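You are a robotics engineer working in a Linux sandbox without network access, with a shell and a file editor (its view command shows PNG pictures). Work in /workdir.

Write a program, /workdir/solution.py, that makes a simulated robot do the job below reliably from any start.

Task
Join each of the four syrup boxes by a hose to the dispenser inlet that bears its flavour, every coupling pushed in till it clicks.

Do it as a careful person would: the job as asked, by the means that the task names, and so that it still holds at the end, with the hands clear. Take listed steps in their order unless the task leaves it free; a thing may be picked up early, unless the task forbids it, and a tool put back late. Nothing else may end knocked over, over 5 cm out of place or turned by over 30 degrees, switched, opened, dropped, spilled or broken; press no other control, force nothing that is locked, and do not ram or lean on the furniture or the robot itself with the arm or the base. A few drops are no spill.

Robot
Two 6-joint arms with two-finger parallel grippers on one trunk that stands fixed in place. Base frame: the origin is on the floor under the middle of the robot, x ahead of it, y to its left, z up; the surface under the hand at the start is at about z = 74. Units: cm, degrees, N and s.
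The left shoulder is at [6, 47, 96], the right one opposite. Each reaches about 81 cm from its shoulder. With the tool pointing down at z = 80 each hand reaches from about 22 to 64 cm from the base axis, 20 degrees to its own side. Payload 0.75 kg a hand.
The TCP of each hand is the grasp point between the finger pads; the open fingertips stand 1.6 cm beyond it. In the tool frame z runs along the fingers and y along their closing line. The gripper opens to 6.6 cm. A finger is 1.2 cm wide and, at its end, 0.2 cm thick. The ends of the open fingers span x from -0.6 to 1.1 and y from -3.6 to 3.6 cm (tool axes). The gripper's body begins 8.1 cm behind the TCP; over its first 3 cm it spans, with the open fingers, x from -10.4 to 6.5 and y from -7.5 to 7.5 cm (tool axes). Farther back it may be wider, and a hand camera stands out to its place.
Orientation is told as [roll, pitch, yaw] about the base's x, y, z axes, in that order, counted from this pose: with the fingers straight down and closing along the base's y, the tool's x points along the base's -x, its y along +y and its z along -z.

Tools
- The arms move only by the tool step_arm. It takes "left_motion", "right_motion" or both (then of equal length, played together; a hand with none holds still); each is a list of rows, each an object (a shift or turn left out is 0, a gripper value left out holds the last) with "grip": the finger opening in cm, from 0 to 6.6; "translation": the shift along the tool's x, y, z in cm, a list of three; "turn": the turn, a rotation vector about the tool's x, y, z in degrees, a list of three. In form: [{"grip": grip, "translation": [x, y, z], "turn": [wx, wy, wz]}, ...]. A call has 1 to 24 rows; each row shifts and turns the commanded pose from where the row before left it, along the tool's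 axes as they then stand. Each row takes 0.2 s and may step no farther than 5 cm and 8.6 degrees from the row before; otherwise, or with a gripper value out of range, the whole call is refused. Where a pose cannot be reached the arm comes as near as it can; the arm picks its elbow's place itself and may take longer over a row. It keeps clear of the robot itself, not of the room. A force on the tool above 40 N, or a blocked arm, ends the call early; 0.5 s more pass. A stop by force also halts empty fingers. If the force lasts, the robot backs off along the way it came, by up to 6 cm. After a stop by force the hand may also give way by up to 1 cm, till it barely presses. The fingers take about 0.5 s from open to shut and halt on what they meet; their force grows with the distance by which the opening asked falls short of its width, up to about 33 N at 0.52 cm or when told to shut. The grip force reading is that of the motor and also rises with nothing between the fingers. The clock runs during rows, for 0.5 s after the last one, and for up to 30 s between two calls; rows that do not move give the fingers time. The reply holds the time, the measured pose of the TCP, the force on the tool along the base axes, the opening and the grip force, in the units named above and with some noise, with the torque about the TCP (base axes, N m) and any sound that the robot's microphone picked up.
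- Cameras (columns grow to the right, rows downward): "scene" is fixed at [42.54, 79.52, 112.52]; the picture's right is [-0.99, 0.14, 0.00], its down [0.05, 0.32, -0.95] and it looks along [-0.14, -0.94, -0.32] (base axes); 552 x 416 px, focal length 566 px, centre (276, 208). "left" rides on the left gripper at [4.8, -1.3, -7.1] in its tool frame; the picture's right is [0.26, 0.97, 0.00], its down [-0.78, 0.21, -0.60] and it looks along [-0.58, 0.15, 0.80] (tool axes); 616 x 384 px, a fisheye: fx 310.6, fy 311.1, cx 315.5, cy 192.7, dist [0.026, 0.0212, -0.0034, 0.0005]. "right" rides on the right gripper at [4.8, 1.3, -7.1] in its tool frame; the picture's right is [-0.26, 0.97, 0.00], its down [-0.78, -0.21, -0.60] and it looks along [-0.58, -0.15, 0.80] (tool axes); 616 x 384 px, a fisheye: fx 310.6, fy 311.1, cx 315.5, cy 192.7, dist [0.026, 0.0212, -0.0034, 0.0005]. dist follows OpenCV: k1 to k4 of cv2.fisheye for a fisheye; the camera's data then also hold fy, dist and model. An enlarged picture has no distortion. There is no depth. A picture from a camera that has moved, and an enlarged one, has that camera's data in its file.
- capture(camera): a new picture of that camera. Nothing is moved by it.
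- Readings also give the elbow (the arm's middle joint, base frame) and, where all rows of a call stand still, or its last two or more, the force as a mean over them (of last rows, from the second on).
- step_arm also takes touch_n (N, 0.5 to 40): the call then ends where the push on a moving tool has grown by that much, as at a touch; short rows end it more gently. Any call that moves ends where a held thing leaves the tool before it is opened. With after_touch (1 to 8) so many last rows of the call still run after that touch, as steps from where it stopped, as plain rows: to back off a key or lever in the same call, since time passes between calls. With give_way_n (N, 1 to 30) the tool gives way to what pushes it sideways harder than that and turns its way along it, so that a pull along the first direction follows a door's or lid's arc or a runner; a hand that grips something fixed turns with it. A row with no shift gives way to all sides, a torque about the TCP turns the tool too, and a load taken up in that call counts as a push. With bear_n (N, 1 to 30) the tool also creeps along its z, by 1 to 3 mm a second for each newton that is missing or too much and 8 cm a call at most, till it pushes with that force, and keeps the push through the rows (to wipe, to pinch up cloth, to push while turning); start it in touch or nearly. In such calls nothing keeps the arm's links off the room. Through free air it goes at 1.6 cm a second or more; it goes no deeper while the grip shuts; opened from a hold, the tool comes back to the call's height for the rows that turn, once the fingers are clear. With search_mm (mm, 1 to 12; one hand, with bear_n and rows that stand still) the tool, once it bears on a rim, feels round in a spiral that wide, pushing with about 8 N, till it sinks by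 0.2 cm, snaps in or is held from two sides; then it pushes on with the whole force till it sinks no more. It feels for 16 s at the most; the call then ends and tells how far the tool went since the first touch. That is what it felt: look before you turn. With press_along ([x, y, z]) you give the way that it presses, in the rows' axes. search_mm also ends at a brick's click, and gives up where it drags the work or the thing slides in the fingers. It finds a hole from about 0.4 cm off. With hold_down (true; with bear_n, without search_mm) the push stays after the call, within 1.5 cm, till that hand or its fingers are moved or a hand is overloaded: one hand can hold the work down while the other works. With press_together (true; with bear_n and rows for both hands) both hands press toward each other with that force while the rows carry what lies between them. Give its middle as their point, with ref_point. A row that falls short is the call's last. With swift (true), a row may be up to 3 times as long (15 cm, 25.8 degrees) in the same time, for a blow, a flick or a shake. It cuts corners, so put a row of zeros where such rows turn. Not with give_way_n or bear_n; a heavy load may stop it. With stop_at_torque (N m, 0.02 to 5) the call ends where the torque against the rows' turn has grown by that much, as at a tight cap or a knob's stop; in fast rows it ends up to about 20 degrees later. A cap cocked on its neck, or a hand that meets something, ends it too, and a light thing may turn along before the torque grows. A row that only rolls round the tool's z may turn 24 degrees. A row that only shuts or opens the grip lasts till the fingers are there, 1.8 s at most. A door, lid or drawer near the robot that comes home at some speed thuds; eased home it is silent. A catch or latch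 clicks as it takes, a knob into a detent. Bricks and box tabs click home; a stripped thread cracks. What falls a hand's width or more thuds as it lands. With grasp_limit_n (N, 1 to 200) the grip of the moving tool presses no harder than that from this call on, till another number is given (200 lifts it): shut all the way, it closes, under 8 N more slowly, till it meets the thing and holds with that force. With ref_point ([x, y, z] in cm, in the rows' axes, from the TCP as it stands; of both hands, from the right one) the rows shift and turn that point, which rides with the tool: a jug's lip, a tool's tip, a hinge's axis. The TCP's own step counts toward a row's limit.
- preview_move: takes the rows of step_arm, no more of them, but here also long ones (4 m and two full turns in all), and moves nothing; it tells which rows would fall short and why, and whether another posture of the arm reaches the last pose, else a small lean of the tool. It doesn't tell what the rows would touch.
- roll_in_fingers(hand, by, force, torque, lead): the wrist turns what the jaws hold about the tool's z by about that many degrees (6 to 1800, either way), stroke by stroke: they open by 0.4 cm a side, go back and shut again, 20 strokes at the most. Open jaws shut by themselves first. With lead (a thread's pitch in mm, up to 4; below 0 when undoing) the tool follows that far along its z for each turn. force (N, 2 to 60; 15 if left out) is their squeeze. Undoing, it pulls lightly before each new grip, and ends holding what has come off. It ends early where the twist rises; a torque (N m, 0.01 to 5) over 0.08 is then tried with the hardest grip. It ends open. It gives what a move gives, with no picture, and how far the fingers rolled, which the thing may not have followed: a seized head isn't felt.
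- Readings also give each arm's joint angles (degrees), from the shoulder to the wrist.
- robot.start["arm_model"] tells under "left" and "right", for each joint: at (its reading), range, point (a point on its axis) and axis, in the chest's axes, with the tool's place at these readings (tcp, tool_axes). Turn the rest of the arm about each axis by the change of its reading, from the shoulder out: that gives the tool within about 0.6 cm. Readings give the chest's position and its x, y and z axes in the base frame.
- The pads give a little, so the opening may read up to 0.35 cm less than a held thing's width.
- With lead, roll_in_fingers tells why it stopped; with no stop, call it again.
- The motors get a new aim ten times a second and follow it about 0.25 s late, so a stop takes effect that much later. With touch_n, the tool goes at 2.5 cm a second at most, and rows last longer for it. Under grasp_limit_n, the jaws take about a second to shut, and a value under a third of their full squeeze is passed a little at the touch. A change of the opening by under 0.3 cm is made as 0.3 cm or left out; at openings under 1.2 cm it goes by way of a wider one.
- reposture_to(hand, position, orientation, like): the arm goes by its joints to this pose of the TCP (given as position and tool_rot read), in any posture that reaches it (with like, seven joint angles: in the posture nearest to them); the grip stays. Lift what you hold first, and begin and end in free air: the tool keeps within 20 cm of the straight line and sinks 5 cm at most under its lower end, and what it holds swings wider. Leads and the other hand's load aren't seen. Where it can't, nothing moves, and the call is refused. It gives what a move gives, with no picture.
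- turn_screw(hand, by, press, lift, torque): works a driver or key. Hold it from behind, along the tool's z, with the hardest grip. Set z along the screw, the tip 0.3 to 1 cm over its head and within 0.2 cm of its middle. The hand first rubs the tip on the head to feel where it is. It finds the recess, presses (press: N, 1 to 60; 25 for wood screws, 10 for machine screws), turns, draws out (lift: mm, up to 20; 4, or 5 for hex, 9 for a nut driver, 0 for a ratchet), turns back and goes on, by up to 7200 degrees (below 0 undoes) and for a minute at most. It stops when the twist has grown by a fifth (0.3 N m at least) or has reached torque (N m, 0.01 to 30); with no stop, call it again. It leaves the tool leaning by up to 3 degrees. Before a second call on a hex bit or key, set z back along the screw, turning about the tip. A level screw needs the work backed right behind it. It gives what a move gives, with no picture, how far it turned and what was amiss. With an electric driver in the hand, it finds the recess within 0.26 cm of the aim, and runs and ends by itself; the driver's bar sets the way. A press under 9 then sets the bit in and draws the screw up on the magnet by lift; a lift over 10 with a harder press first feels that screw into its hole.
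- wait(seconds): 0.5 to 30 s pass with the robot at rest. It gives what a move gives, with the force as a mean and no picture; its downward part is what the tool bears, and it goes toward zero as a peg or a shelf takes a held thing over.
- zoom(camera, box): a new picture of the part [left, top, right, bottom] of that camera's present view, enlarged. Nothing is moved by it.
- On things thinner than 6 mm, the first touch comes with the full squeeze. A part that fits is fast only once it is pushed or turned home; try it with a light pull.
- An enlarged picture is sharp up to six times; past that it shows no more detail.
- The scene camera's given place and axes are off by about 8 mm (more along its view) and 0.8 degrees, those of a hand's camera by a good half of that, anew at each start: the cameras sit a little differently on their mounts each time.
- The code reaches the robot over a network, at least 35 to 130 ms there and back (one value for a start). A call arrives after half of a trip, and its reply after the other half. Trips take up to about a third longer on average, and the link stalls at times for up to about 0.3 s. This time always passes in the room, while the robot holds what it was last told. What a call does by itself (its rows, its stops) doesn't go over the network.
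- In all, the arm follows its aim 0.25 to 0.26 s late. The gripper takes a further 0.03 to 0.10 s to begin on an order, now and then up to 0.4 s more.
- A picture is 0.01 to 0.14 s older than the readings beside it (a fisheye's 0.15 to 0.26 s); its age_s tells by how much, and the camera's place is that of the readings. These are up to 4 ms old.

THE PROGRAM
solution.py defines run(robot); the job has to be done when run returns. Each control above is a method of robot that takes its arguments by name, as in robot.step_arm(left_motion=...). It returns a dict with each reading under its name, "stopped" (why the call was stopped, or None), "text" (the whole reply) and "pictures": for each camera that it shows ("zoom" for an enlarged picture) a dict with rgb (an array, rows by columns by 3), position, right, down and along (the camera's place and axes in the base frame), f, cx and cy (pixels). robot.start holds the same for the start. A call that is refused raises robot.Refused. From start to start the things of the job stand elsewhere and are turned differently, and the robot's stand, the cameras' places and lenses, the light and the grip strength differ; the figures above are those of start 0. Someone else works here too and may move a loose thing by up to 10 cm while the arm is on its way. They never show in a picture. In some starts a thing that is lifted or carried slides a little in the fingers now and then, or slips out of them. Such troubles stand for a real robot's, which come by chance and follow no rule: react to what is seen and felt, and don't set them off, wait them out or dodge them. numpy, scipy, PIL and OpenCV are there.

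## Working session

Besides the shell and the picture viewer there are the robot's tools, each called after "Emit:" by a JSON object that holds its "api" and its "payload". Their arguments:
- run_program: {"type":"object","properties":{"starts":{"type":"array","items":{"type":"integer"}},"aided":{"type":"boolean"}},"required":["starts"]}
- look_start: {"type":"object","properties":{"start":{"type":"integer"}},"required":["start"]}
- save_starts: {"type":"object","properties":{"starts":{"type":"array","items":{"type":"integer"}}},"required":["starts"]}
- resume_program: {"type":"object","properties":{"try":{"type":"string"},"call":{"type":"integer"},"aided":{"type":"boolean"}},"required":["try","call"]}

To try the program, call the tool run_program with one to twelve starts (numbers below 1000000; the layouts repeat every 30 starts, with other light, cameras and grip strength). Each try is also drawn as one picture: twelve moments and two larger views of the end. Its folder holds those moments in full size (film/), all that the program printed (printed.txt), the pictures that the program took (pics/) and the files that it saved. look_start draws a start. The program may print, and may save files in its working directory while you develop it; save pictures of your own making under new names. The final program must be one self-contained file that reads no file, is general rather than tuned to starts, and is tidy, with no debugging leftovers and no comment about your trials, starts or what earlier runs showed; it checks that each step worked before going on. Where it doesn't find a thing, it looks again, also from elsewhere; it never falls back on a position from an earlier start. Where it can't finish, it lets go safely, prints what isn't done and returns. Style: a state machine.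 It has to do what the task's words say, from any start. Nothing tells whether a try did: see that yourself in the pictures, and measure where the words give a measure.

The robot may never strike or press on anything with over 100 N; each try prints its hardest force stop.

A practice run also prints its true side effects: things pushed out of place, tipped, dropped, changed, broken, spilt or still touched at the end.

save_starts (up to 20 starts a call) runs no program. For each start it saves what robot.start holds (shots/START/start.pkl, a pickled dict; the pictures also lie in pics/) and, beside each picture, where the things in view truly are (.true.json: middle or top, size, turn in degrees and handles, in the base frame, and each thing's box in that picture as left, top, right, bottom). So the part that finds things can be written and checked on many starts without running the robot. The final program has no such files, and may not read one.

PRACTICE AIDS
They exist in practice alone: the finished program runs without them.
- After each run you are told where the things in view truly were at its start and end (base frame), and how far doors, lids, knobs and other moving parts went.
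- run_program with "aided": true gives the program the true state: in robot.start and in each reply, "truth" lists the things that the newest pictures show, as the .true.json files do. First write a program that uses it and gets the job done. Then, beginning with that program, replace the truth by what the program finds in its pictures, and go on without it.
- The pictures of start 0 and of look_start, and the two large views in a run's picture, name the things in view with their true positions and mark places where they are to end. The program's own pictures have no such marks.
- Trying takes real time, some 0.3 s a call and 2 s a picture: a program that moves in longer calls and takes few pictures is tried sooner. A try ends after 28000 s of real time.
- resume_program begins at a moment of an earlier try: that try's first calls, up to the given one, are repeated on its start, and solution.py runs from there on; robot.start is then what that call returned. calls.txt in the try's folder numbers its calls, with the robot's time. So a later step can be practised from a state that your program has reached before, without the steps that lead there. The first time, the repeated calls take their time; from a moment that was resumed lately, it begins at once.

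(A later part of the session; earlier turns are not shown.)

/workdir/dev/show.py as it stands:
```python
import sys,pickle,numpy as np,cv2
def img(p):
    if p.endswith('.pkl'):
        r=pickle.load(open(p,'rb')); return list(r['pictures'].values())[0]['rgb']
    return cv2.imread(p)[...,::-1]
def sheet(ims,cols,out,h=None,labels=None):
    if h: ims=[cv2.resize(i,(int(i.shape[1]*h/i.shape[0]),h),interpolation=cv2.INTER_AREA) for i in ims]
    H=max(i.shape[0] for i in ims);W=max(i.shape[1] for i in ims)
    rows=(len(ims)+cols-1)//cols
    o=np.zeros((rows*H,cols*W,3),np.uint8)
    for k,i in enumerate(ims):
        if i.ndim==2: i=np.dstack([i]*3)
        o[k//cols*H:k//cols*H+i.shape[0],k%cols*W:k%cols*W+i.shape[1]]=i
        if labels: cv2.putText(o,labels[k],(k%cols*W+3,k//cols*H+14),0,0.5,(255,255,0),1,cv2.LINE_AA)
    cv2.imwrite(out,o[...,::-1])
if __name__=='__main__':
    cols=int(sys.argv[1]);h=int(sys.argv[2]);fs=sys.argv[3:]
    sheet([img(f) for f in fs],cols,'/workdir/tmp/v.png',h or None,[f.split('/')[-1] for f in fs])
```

```bash
cd /workdir; cat dev/parts/g_job*
```

```text
# ------------------------------------------------------------------ the job

class Job:
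    """A state machine: each state is a method that returns the next one.

    A hose goes to its box first and is then traced from there to its other end, which goes to the inlet.
    A coupling that no one hand can both pick and plug is first laid down where one can.
    """
    MOST_ROUNDS = 45

    def __init__(self, robot):
        self.robot = robot
        self.arms = {arm.side: arm for arm in (Arm(robot, 'left'), Arm(robot, 'right'))}
        self.corrections = {side: np.eye(3) for side in self.arms}
        self.sockets, self.side_of, self.order, self.plugged = {}, {}, [], set()
        self.rounds = self.attempt = 0
        self.arm = self.taker = self.survey = self.target = None
        self.coupling = self.grasp = self.held = self.socket = self.roll = self.after_pick = self.tug = None
        self.start_afresh()

    def start_afresh(self):
        """Forgets what went wrong with the last target."""
        self.failed_grasps, self.phantoms, self.covered, self.failed_ways = [], [], [], []
        self.shifts = self.drags = self.doubts = self.regrips = 0
        self.doubtful, self.hint, self.plugging = False, None, None

    def run(self):
        state = self.find_the_sockets
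        while state is not None:
            note(f'[{max(a.reply["time"] for a in self.arms.values()):.0f}]', state.__name__)
            try:
                state = state()
            except (Setback, self.robot.Refused) as trouble:
                note('SETBACK', state.__name__, trouble)
                self.attempt += 1
                state = self.recover(state, trouble)

    def recover(self, failed, trouble):
        """The state that follows on a setback."""
        if failed in (self.go_to_coupling, self.pick):
            self.failed_grasps.append((self.coupling, self.grasp))
        if isinstance(trouble, Covered):
            self.covered.append(self.coupling)
        if failed in (self.carry, self.insert, self.press, self.regrip):
            self.failed_ways.append((self.arm, self.grasp.tilt))
            if self.plugging and self.plugging.inside:
                return self.regrip if self.regrips < 3 else self.release
            if 0.3 < self.arm.opening < 2.1:
                return self.put_down
        if failed == self.release:
            return self.look if self.order else self.find_the_sockets
        return None if failed == self.finish else self.release

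    def use(self, arm):
        """Makes this the working arm, with the other out of its way."""
        if arm is not self.arm:
            other = self.arms[-arm.side]
            other.travel(Pose(np.array([30, 42 * other.side, 104]), hand_axes(X, 0)))
            self.arm = arm

    def survey_side(self, side):
        self.use(self.arms[side])
        pictures = look_over(self.arm, middle_of_inlets(self.sockets)[1], self.attempt)
        keep('survey', pictures, self, side)
        self.survey = Survey(side, pictures, self.corrections[side], self.sockets, self.plugged)
        self.sockets = self.survey.sockets

    def amend(self, surveyed, found):
        """Lets what the hand has found from nearby correct this survey and the later ones of its side."""
        self.survey.amend(surveyed, found)
        self.corrections[self.survey.side], self.sockets = self.survey.correction, self.survey.sockets

    @property
    def anchor(self):
        """The socket that holds the other end of the hose for the target, or None."""
        return next((key for key in self.plugged if key[0] == self.target[0]), None)

    @property
    def spare_hose(self):
        """Whether a loose hose lies on the target's side besides the one for the target."""
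        begun = {flavour for flavour, _ in self.plugged} | {self.target[0]}
        return any(side == self.survey.side and flavour not in begun for flavour, side in self.side_of.items())

    def best_drag(self, hoses):
        """How to drag the second hose of a side to safety or out of the first one's way; None if that is not called for."""
        survey, first = self.survey, hoses[0]
        traced = [hose for hose in hoses if len(hose.path) > 0.7 * HOSE_LENGTH]
        if not self.spare_hose:
            wanted = [hose for hose in traced[:1] if not self.anchor and not survey.is_parked(hose)]
        elif not self.anchor:
            wanted = [hose for hose in traced if survey.overhangs(hose)]
        else:
            # The drag takes the plugged hose's bend along. Unless that lies outward already, its end would slip under its plug.
            second = sorted(survey.second_hoses(first), key=lambda hose: hose.cost)[:1]
            wanted = [hose for hose in second if hose.cost < UNTRACED and len(hose.path) > 0.7 * HOSE_LENGTH and (
                survey.overhangs(hose) or survey.side * first.end.axis[1] > 0.55 and survey.outward(hose.path).min() < 20)]
        if not wanted or self.drags >= (2 if self.spare_hose else 3):
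            return None
        others, forward = first.path if self.spare_hose else np.zeros((0, 3)), bool(self.anchor) or not self.spare_hose
        return cheapest(drags(wanted[0], others, self.arms[survey.side], survey, self.failed_grasps, forward))

    def best_fetch(self, hoses):
        """How to bring the end of the likeliest hose that allows it into the open; None if none does."""
        survey, anchor = self.survey, self.survey.plugged.get(self.anchor)
        for hose in [hose for hose in hoses[:3] if hose.cost < hoses[0].cost + 8 or not self.anchor]:
            places = self.places_for(hose.end)
            fetch = cheapest(fetch for arm in self.arms.values()
                             for fetch in fetches(hose, arm, survey, places, anchor, self.failed_grasps))
            if fetch is not None:
                return fetch
        return None

    def places_for(self, coupling):
        return resting_places(self.survey, self.taker, min(2 * self.shifts + 3, 8), coupling, self.survey.plugged.get(self.anchor))

    def candidates(self):
        """The hoses whose ends may serve for the target, the best first."""
        survey, spare_hose = self.survey, self.spare_hose
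        hoses = survey.far_ends(self.anchor, self.hint, spare_hose) if self.anchor else survey.first_ends(spare_hose)
        hoses = [hose.dearer(8 * (1 - survey.certainty(hose.end)) * sum(distance(hose.end, place) < 3 for place in self.phantoms))
                 for hose in hoses]
        hoses.sort(key=lambda hose: hose.cost)
        note('  ends', *[f'{hose.cost:.1f}@{hose.end.at(3)[:2]}' for hose in hoses[:4]])
        keep('ends', self, hoses)
        rivals = [hose for hose in hoses[1:] if hose.cost < hoses[0].cost + 4
                  and (distance(hose.end, hoses[0].end) > 7 or survey.certainty(hose.end) > 0)]
        self.doubtful = bool(self.anchor and spare_hose and self.doubts < 3 and rivals)
        return hoses

    # ---- states

    def find_the_sockets(self):
        self.rounds += 1
        if self.rounds > 4:
            return self.finish
        found = {}
        for side, arm in self.arms.items():
            self.use(arm)
            found[side] = find_sockets(socket_map(look_over(arm, 0, self.attempt)))
        both = [key for key in found[1] if key in found[-1] and key[1] == 'inlet']
        offset = np.median([found[1][key].origin - found[-1][key].origin for key in both], 0)
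        middle = middle_of_inlets({**found[1], **found[-1]})[1]
        for key in itertools.product(FLAVOURS, ('box', 'inlet')):
            lines = [(side, sockets[key].shifted(-side * offset / 2)) for side, sockets in found.items() if key in sockets]
            if not lines:
                raise Setback(f'the {key[0]} {key[1]} is not to be seen')
            side, self.sockets[key] = max(lines, key=lambda item: item[0] * (item[1].origin[1] - middle))
        return self.settle_the_order

    def settle_the_order(self):
        middle = middle_of_inlets(self.sockets)[1]
        aside = {flavour: self.sockets[flavour, 'box'].origin[1] - middle for flavour in FLAVOURS}
        self.side_of = {flavour: int(np.sign(aside[flavour])) for flavour in FLAVOURS}
        # The inner boxes come first, and of each pair the one whose hose has to change hands, while there is room for that.
        by_distance = sorted(FLAVOURS, key=lambda flavour: abs(aside[flavour]))
        flavours = sorted(FLAVOURS, key=lambda flavour: (flavour in by_distance[2:], aside[flavour] * (middle + 2) > 0, abs(aside[flavour])))
        self.order = [(flavour, kind) for kind in ('box', 'inlet') for flavour in flavours[:2]]
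        self.order += itertools.product(flavours[2:], ('box', 'inlet'))
        return self.look

    def look(self):
        self.rounds += 1
        self.target = next((key for key in self.order if key not in self.plugged), None)
        if self.target is None or self.rounds > self.MOST_ROUNDS:
            return self.finish
        self.survey_side(self.side_of[self.target[0]])
        if self.survey.empty_sockets():
            note('EMPTY', self.survey.empty_sockets())
            self.plugged -= self.survey.empty_sockets()
            return self.look
        return self.choose

    def choose(self):
        """Settles which hand takes which coupling how, and whether that goes to the socket or to another place first."""
        survey, hoses = self.survey, self.candidates()
        self.tug = self.best_drag(hoses) if hoses else None
        if self.tug is not None:
            self.drags += 1
            return self.settle_on(self.tug.arm, self.tug.stretch, self.tug.grasp, self.draw_free)
        self.doubts += self.doubtful
        if self.doubtful and self.doubts == 1:
            raise Setback('it is not clear which coupling ends the hose')
        plugging = {(arm, tilt): plugging_roll(arm, survey, self.target, self.sockets[self.target], nominal_hold(tilt), 1)
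                    for arm in self.arms.values() for tilt in (25, 35)}
        plugging = {way: found[0] + 2 * self.failed_ways.count(way) for way, found in plugging.items() if found is not None}
        note('  target', self.target, {(a.name, t): round(c, 1) for (a, t), c in plugging.items()})
        if not plugging or not hoses:
            raise Setback('no coupling is to be seen' if plugging else 'no hand reaches the socket')
        self.taker, least = min(plugging, key=plugging.get)[0], min(plugging.values())
        ways = [(cost - least, arm, [grasp for grasp in PLUGGING_GRASPS if grasp.tilt == tilt], self.carry)
                for (arm, tilt), cost in plugging.items() if not self.doubtful]
        ways += [(8 if arm is self.taker else 10, arm, SHIFTING_GRASPS, self.put_down) for arm in self.arms.values()]
        plans = []
        for hose, (cost, arm, grasps, then) in itertools.product(hoses[:1] if self.anchor else hoses, ways):
            found = best_grasp(arm, survey, hose.end, grasps, self.failed_grasps)
            if found is not None:
                cost += 20 * sum(distance(hose.end, place) < 3 or survey.certainty(hose.end) < 0.4 for place in self.covered)
                plans.append((hose.cost + cost + found[0], arm, hose.end, found[1], then))
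        best = cheapest(plans)
        if best is None or best[0] > hoses[0].cost + 20:
            self.tug = self.best_fetch(hoses)
            if self.tug is not None and (best is None or self.tug.cost + 14 < best[0]):
                return self.settle_on(self.tug.arm, self.tug.stretch, self.tug.grasp, self.draw_free)
        if best is None:
            raise Setback('no coupling can be grasped')
        return self.settle_on(*best[1:])

    def settle_on(self, arm, coupling, grasp, after_pick):
        self.coupling, self.grasp, self.after_pick = coupling, grasp, after_pick
        note('  plan', 0.0, arm.name, self.coupling, self.grasp, self.after_pick.__name__, 'doubtful' * int(self.doubtful))
        keep('plan', self, arm)
        self.use(arm)
        return self.go_to_coupling

    def go_to_coupling(self):
        found = approach(self.arm, self.survey, self.coupling, self.grasp)
        if not self.grasp.on_hose:
            self.amend(self.coupling.at(COUPLING.middle), found.at(COUPLING.middle))
        self.coupling = found
        return self.pick

    def pick(self):
        self.held = take(self.arm, self.coupling, self.grasp)
        if not self.grasp.on_hose:
            lift(self.arm, self.held, self.grasp)
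        return self.after_pick

    def draw_free(self):
        """Tugs at the hose. The next look tells what that has done; a further tug will take hold elsewhere."""
        self.failed_grasps.append((self.coupling, self.grasp))
        self.phantoms, self.covered, self.hint = self.phantoms + self.covered, [], self.tug.hint or self.hint
        pull(self.arm, self.tug)
        return self.release

    def carry(self):
        """Brings the coupling to above the socket, and finds the socket and the roll of the hand for it."""
        arm, (flavour, kind), guess = self.arm, self.target, self.sockets[self.target]
        way = plugging_roll(arm, self.survey, self.target, guess, nominal_hold(self.grasp.tilt), 0)
        if way is None:
            raise Setback('the socket is out of reach')
        arm.renew_aim()
        self.held, self.socket = find_socket(arm, self.held, flavour, guess, way[1])
        check_grip(arm, self.grasp)
        note('  guess', self.socket.origin - guess.origin)
        if kind == 'inlet':
            self.amend(guess.origin, self.socket.origin)
        else:
            self.sockets[self.target] = Line(np.r_[self.socket.origin[:2], SOCKET_HEIGHT], unit(self.socket.axis * LEVEL))
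        way = plugging_roll(arm, self.survey, self.target, self.socket, self.held, 0)
        note('  roll', way, 'place', -self.held.origin @ self.held.axis, 'tilt', tilt_of(self.held))
        if way is None or -self.held.origin @ self.held.axis < 2.45 or tilt_of(self.held) > 45:
            raise Setback('the coupling cannot be plugged in as it lies in the fingers')
        self.roll = way[1]
        if kind == 'box' and not self.spare_hose:
            # The hose's other end hangs under the hand; it is set down aside, where it will stay clear of the plug.
            aside = plugging_pose(self.held, self.socket, 5.5, self.roll).shifted(UP - 5 * self.survey.side * Y)
            if arm.reaches(aside) and self.survey.obstacles.hand_clearance(aside, 2) > 1:
                arm.travel(aside, step=3)
        return self.insert

    def insert(self):
        self.plugging = Plugging(self.arm, self.held, self.socket, self.target[0], self.roll)
        self.plugging.rehearse()
        return self.press

    def press(self):
        for _ in range(3):
            if not self.plugging.inside:
                self.plugging.line_up()
            if self.plugging.press_home():
                self.plugged.add(self.target)
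                self.start_afresh()
                note('PLUGGED', self.target)
                return self.release
        raise Setback('the coupling does not click')

    def regrip(self):
        self.regrips += 1
        self.plugging.take_again()
        return self.press

    def put_down(self):
        arm, survey = self.arm, self.survey
        if arm.pose.position[2] < CARRY_HEIGHT - 3:
            back = arm.aim.shifted(3 * self.held.to_base(arm.aim).axis)
            arm.follow([back, back.raised_to(CARRY_HEIGHT)], step=2)
        place, pose = best_laying(arm, survey, self.grasp, self.places_for(self.coupling))
        self.hint, self.shifts = Hint(place, 0 if self.doubtful else 20), self.shifts + 1
        lay_down(arm, pose)
        return self.release

    def release(self):
        self.plugging = None
        let_go(self.arm)
        return self.look if self.order else self.find_the_sockets

    def finish(self):
        for side in self.arms:
            self.use(self.arms[side])
        keep('final', self)
        for flavour, kind in itertools.product(FLAVOURS, ('box', 'inlet')):
            if (flavour, kind) not in self.plugged:
                print(f'Not done: no coupling has clicked into the {flavour} {kind}.')


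def run(robot):
    Job(robot).run()
```

```bash
cd /workdir; cat dev/maps.py; ls runs/045_start4 | head -80; cat dev/lg.sh
```

```text
"""maps.py RUN:i,j,k ... : sheet of the i-th maps (or #N: last picture of kind map at or before N; dN: that picture)"""
import sys,glob,os
sys.path.insert(0,'/workdir/dev')
from show import sheet,img
fs=[]
for a in sys.argv[3:]:
    run,idx=a.split(':'); run=run.replace('s','_start'); M=sorted(glob.glob(f'/workdir/runs/{run}/d*_map.jpg'))
    for i in idx.split(','):
        if i[0]=='d': fs+=glob.glob(f'/workdir/runs/{run}/d{int(i[1:]):03d}_*')
        elif i[0]=='#': fs.append([m for m in M if int(os.path.basename(m)[1:4])<=int(i[1:])+1][-1])
        else: fs.append(M[int(i)])
if os.path.exists('/workdir/tmp/v.png'): os.remove('/workdir/tmp/v.png')
sheet([img(f) for f in fs],int(sys.argv[1]),'/workdir/tmp/v.png',int(sys.argv[2]),[f.split('_start')[1].split('_')[0] for f in fs])
calls.txt
d001_loc_C.jpg
d002_loc_C.jpg
d004_map.jpg
d005_above.jpg
d006_loc_C.jpg
d007_loc_C.jpg
d008_loc_S.jpg
d009_loc_S.jpg
d010_ref_C.jpg
d011_loc_C.jpg
d012_loc_S.jpg
d013_ref_C.jpg
d014_ref_S.jpg
d015_ref_C.jpg
d016_ref_S.jpg
d017_ref_C.jpg
d018_ref_S.jpg
d019_ref_C.jpg
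d020_ref_S.jpg
d021_ref_C.jpg
d022_ref_S.jpg
d023_ref_C.jpg
d024_loc_C.jpg
d025_ref_S.jpg
d027_map.jpg
d028_above.jpg
d029_loc_C.jpg
d030_loc_C.jpg
d031_loc_S.jpg
d032_loc_S.jpg
d033_loc_S.jpg
d034_ref_C.jpg
d035_loc_C.jpg
d036_loc_S.jpg
d037_ref_C.jpg
d038_ref_S.jpg
d039_ref_C.jpg
d040_ref_S.jpg
d041_loc_S.jpg
d042_ref_C.jpg
d043_ref_S.jpg
d044_ref_C.jpg
d045_ref_S.jpg
d046_ref_C.jpg
d047_ref_S.jpg
d049_map.jpg
d050_above.jpg
d051_loc_C.jpg
d052_loc_C.jpg
d053_loc_S.jpg
d054_ref_C.jpg
d055_loc_C.jpg
d056_loc_S.jpg
d057_ref_C.jpg
d058_ref_S.jpg
d059_loc_S.jpg
d060_ref_C.jpg
d061_ref_S.jpg
d062_ref_C.jpg
d063_ref_S.jpg
d064_ref_C.jpg
d065_ref_S.jpg
d066_ref_C.jpg
d067_ref_S.jpg
d069_map.jpg
d070_above.jpg
d071_above.jpg
d072_above.jpg
d074_map.jpg
d075_above.jpg
d076_above.jpg
d077_above.jpg
d079_map.jpg
d080_above.jpg
d081_loc_C.jpg
d082_loc_C.jpg
d083_loc_S.jpg
d084_loc_S.jpg
d085_ref_C.jpg
#!/bin/bash
# lg.sh RUN [from [to]] : condensed log
grep -E "${P:-ends|plan|SETB|opening [0-9]|pulled|lying|stretch|EMPTY|PLUGGED|STOP|rest}" runs/${1/s/_start}/log.txt | awk -F'#' -v a=${2:-0} -v b=${3:-9999} '$NF>=a && $NF<=b' | sed -E 's/Grasp\(place=/G(/; s/(tilt|roll|opening|backward|on_hose)=//g; s/, False, False//; s/ +/ /g; s/ 74.9 \]/]/' | cut -c1-${W:-130}
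```

```bash
cd /workdir; python3 dev/maps.py 4 480 045s4:#4,#49,#69,#74,#79,#101,#106,#160
```

```text
(no output)
```

View /workdir/tmp/v.png

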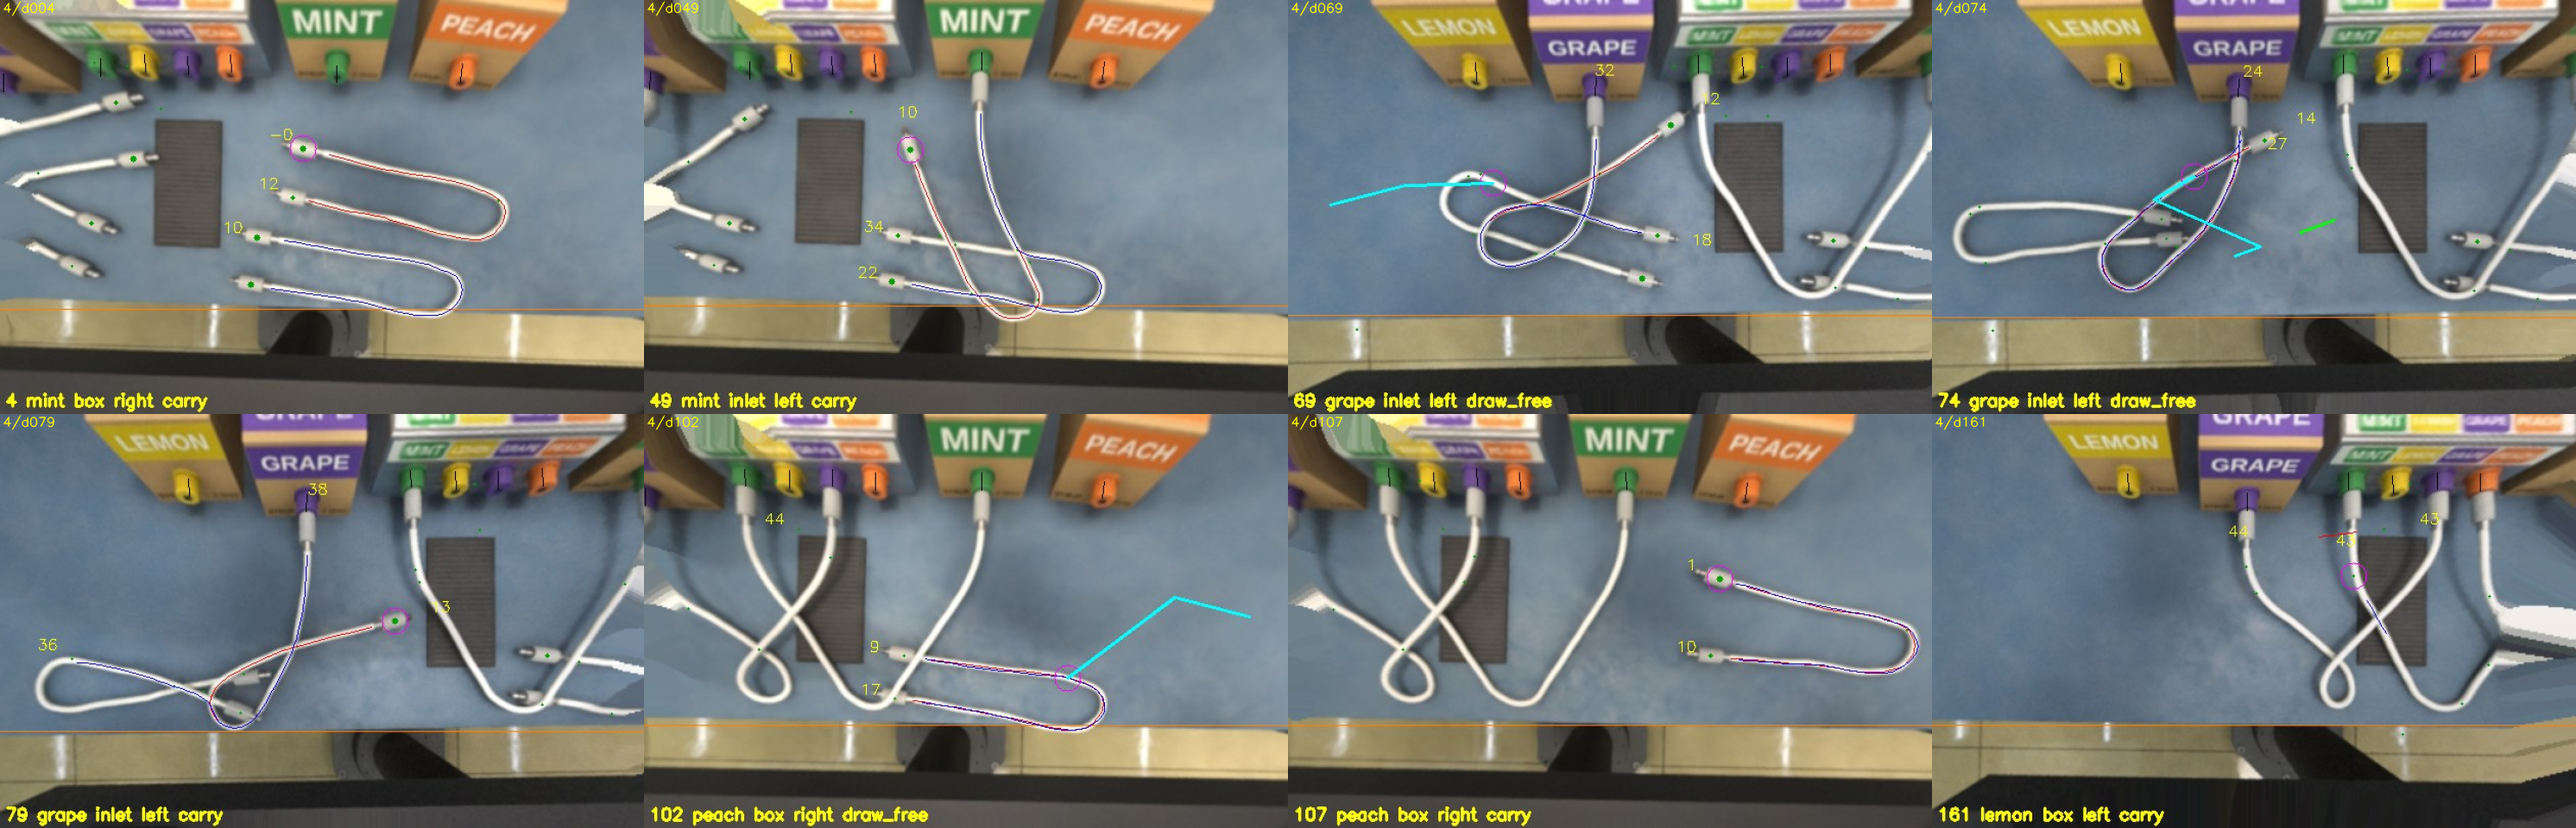

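```bash
cd /workdir; python3 dev/maps.py 4 400 045s7:#3,#8,#57,#63,#116 045s15:#3,#20,#40,#45,#65,#137 045s17:#3,#20,#46,#80,#157
```

```text
(no output)
```

View /workdir/tmp/v.png

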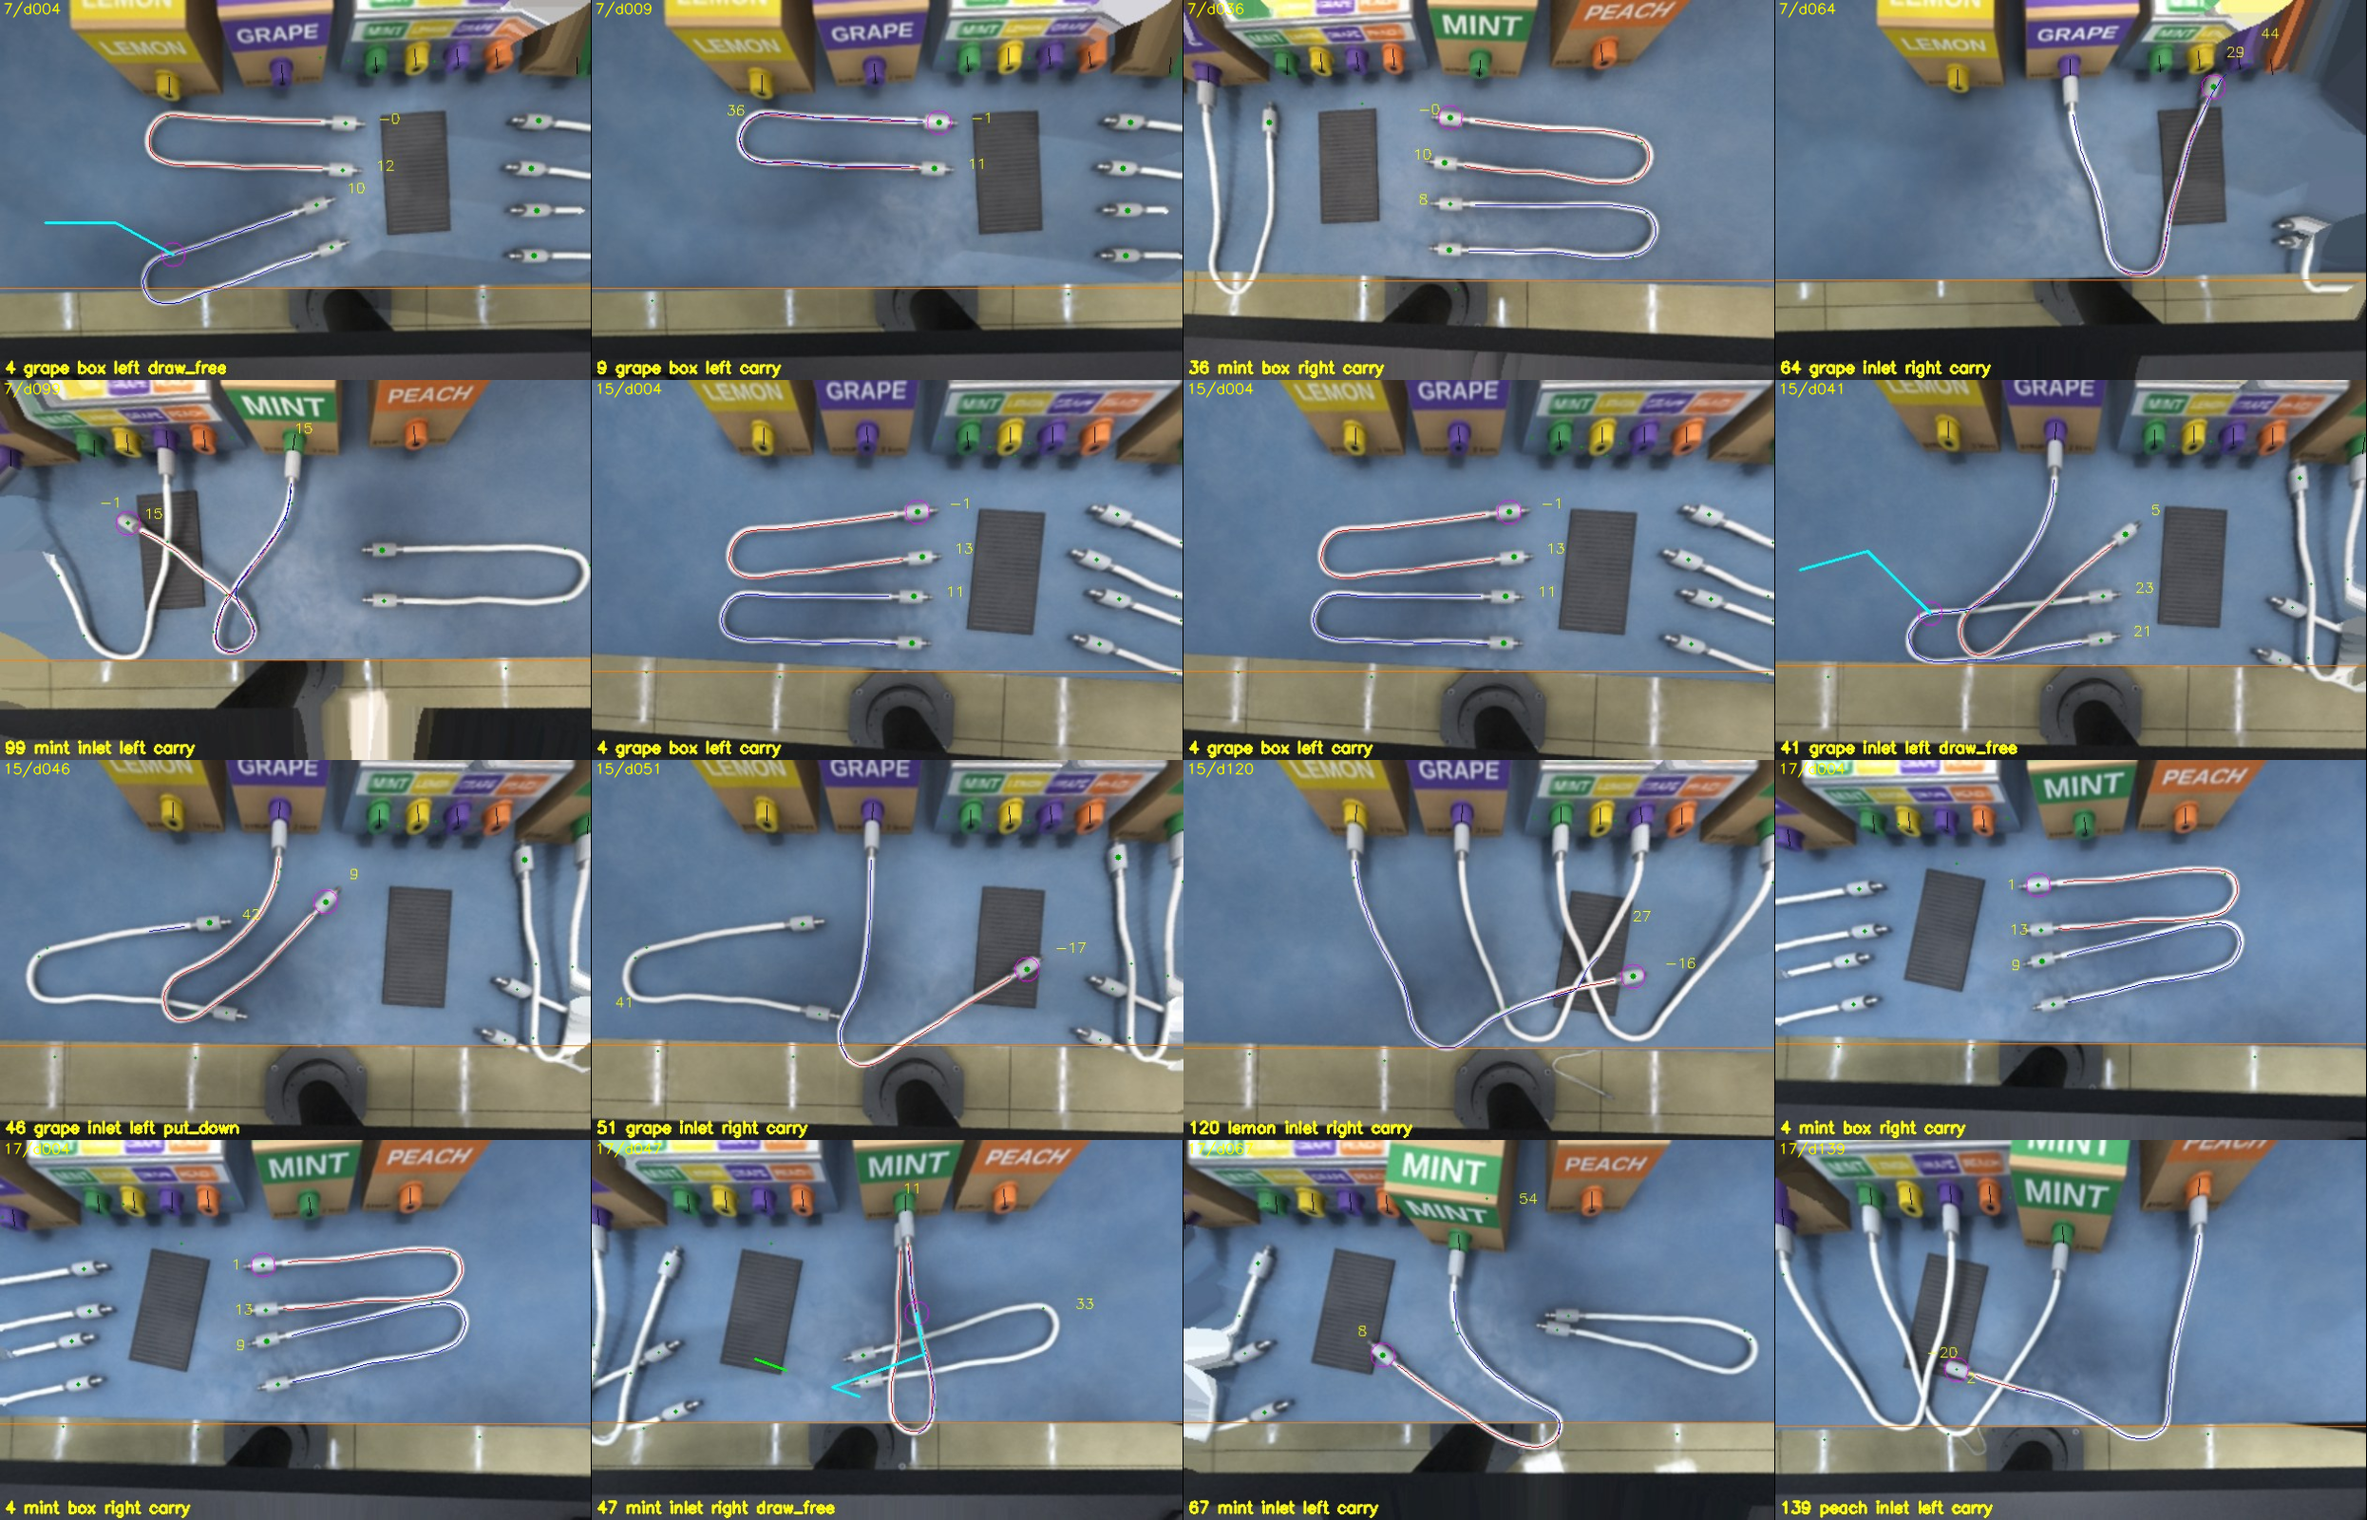

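```bash
cd /workdir; python3 dev/maps.py 4 400 045s11:#27,#32,#174,#179,#198,#203 045s18:#160,#182 045s5:#3,#8,#53,#60 045s2:#99,#120 045s8:#125,#145
```

```text
(no output)
```

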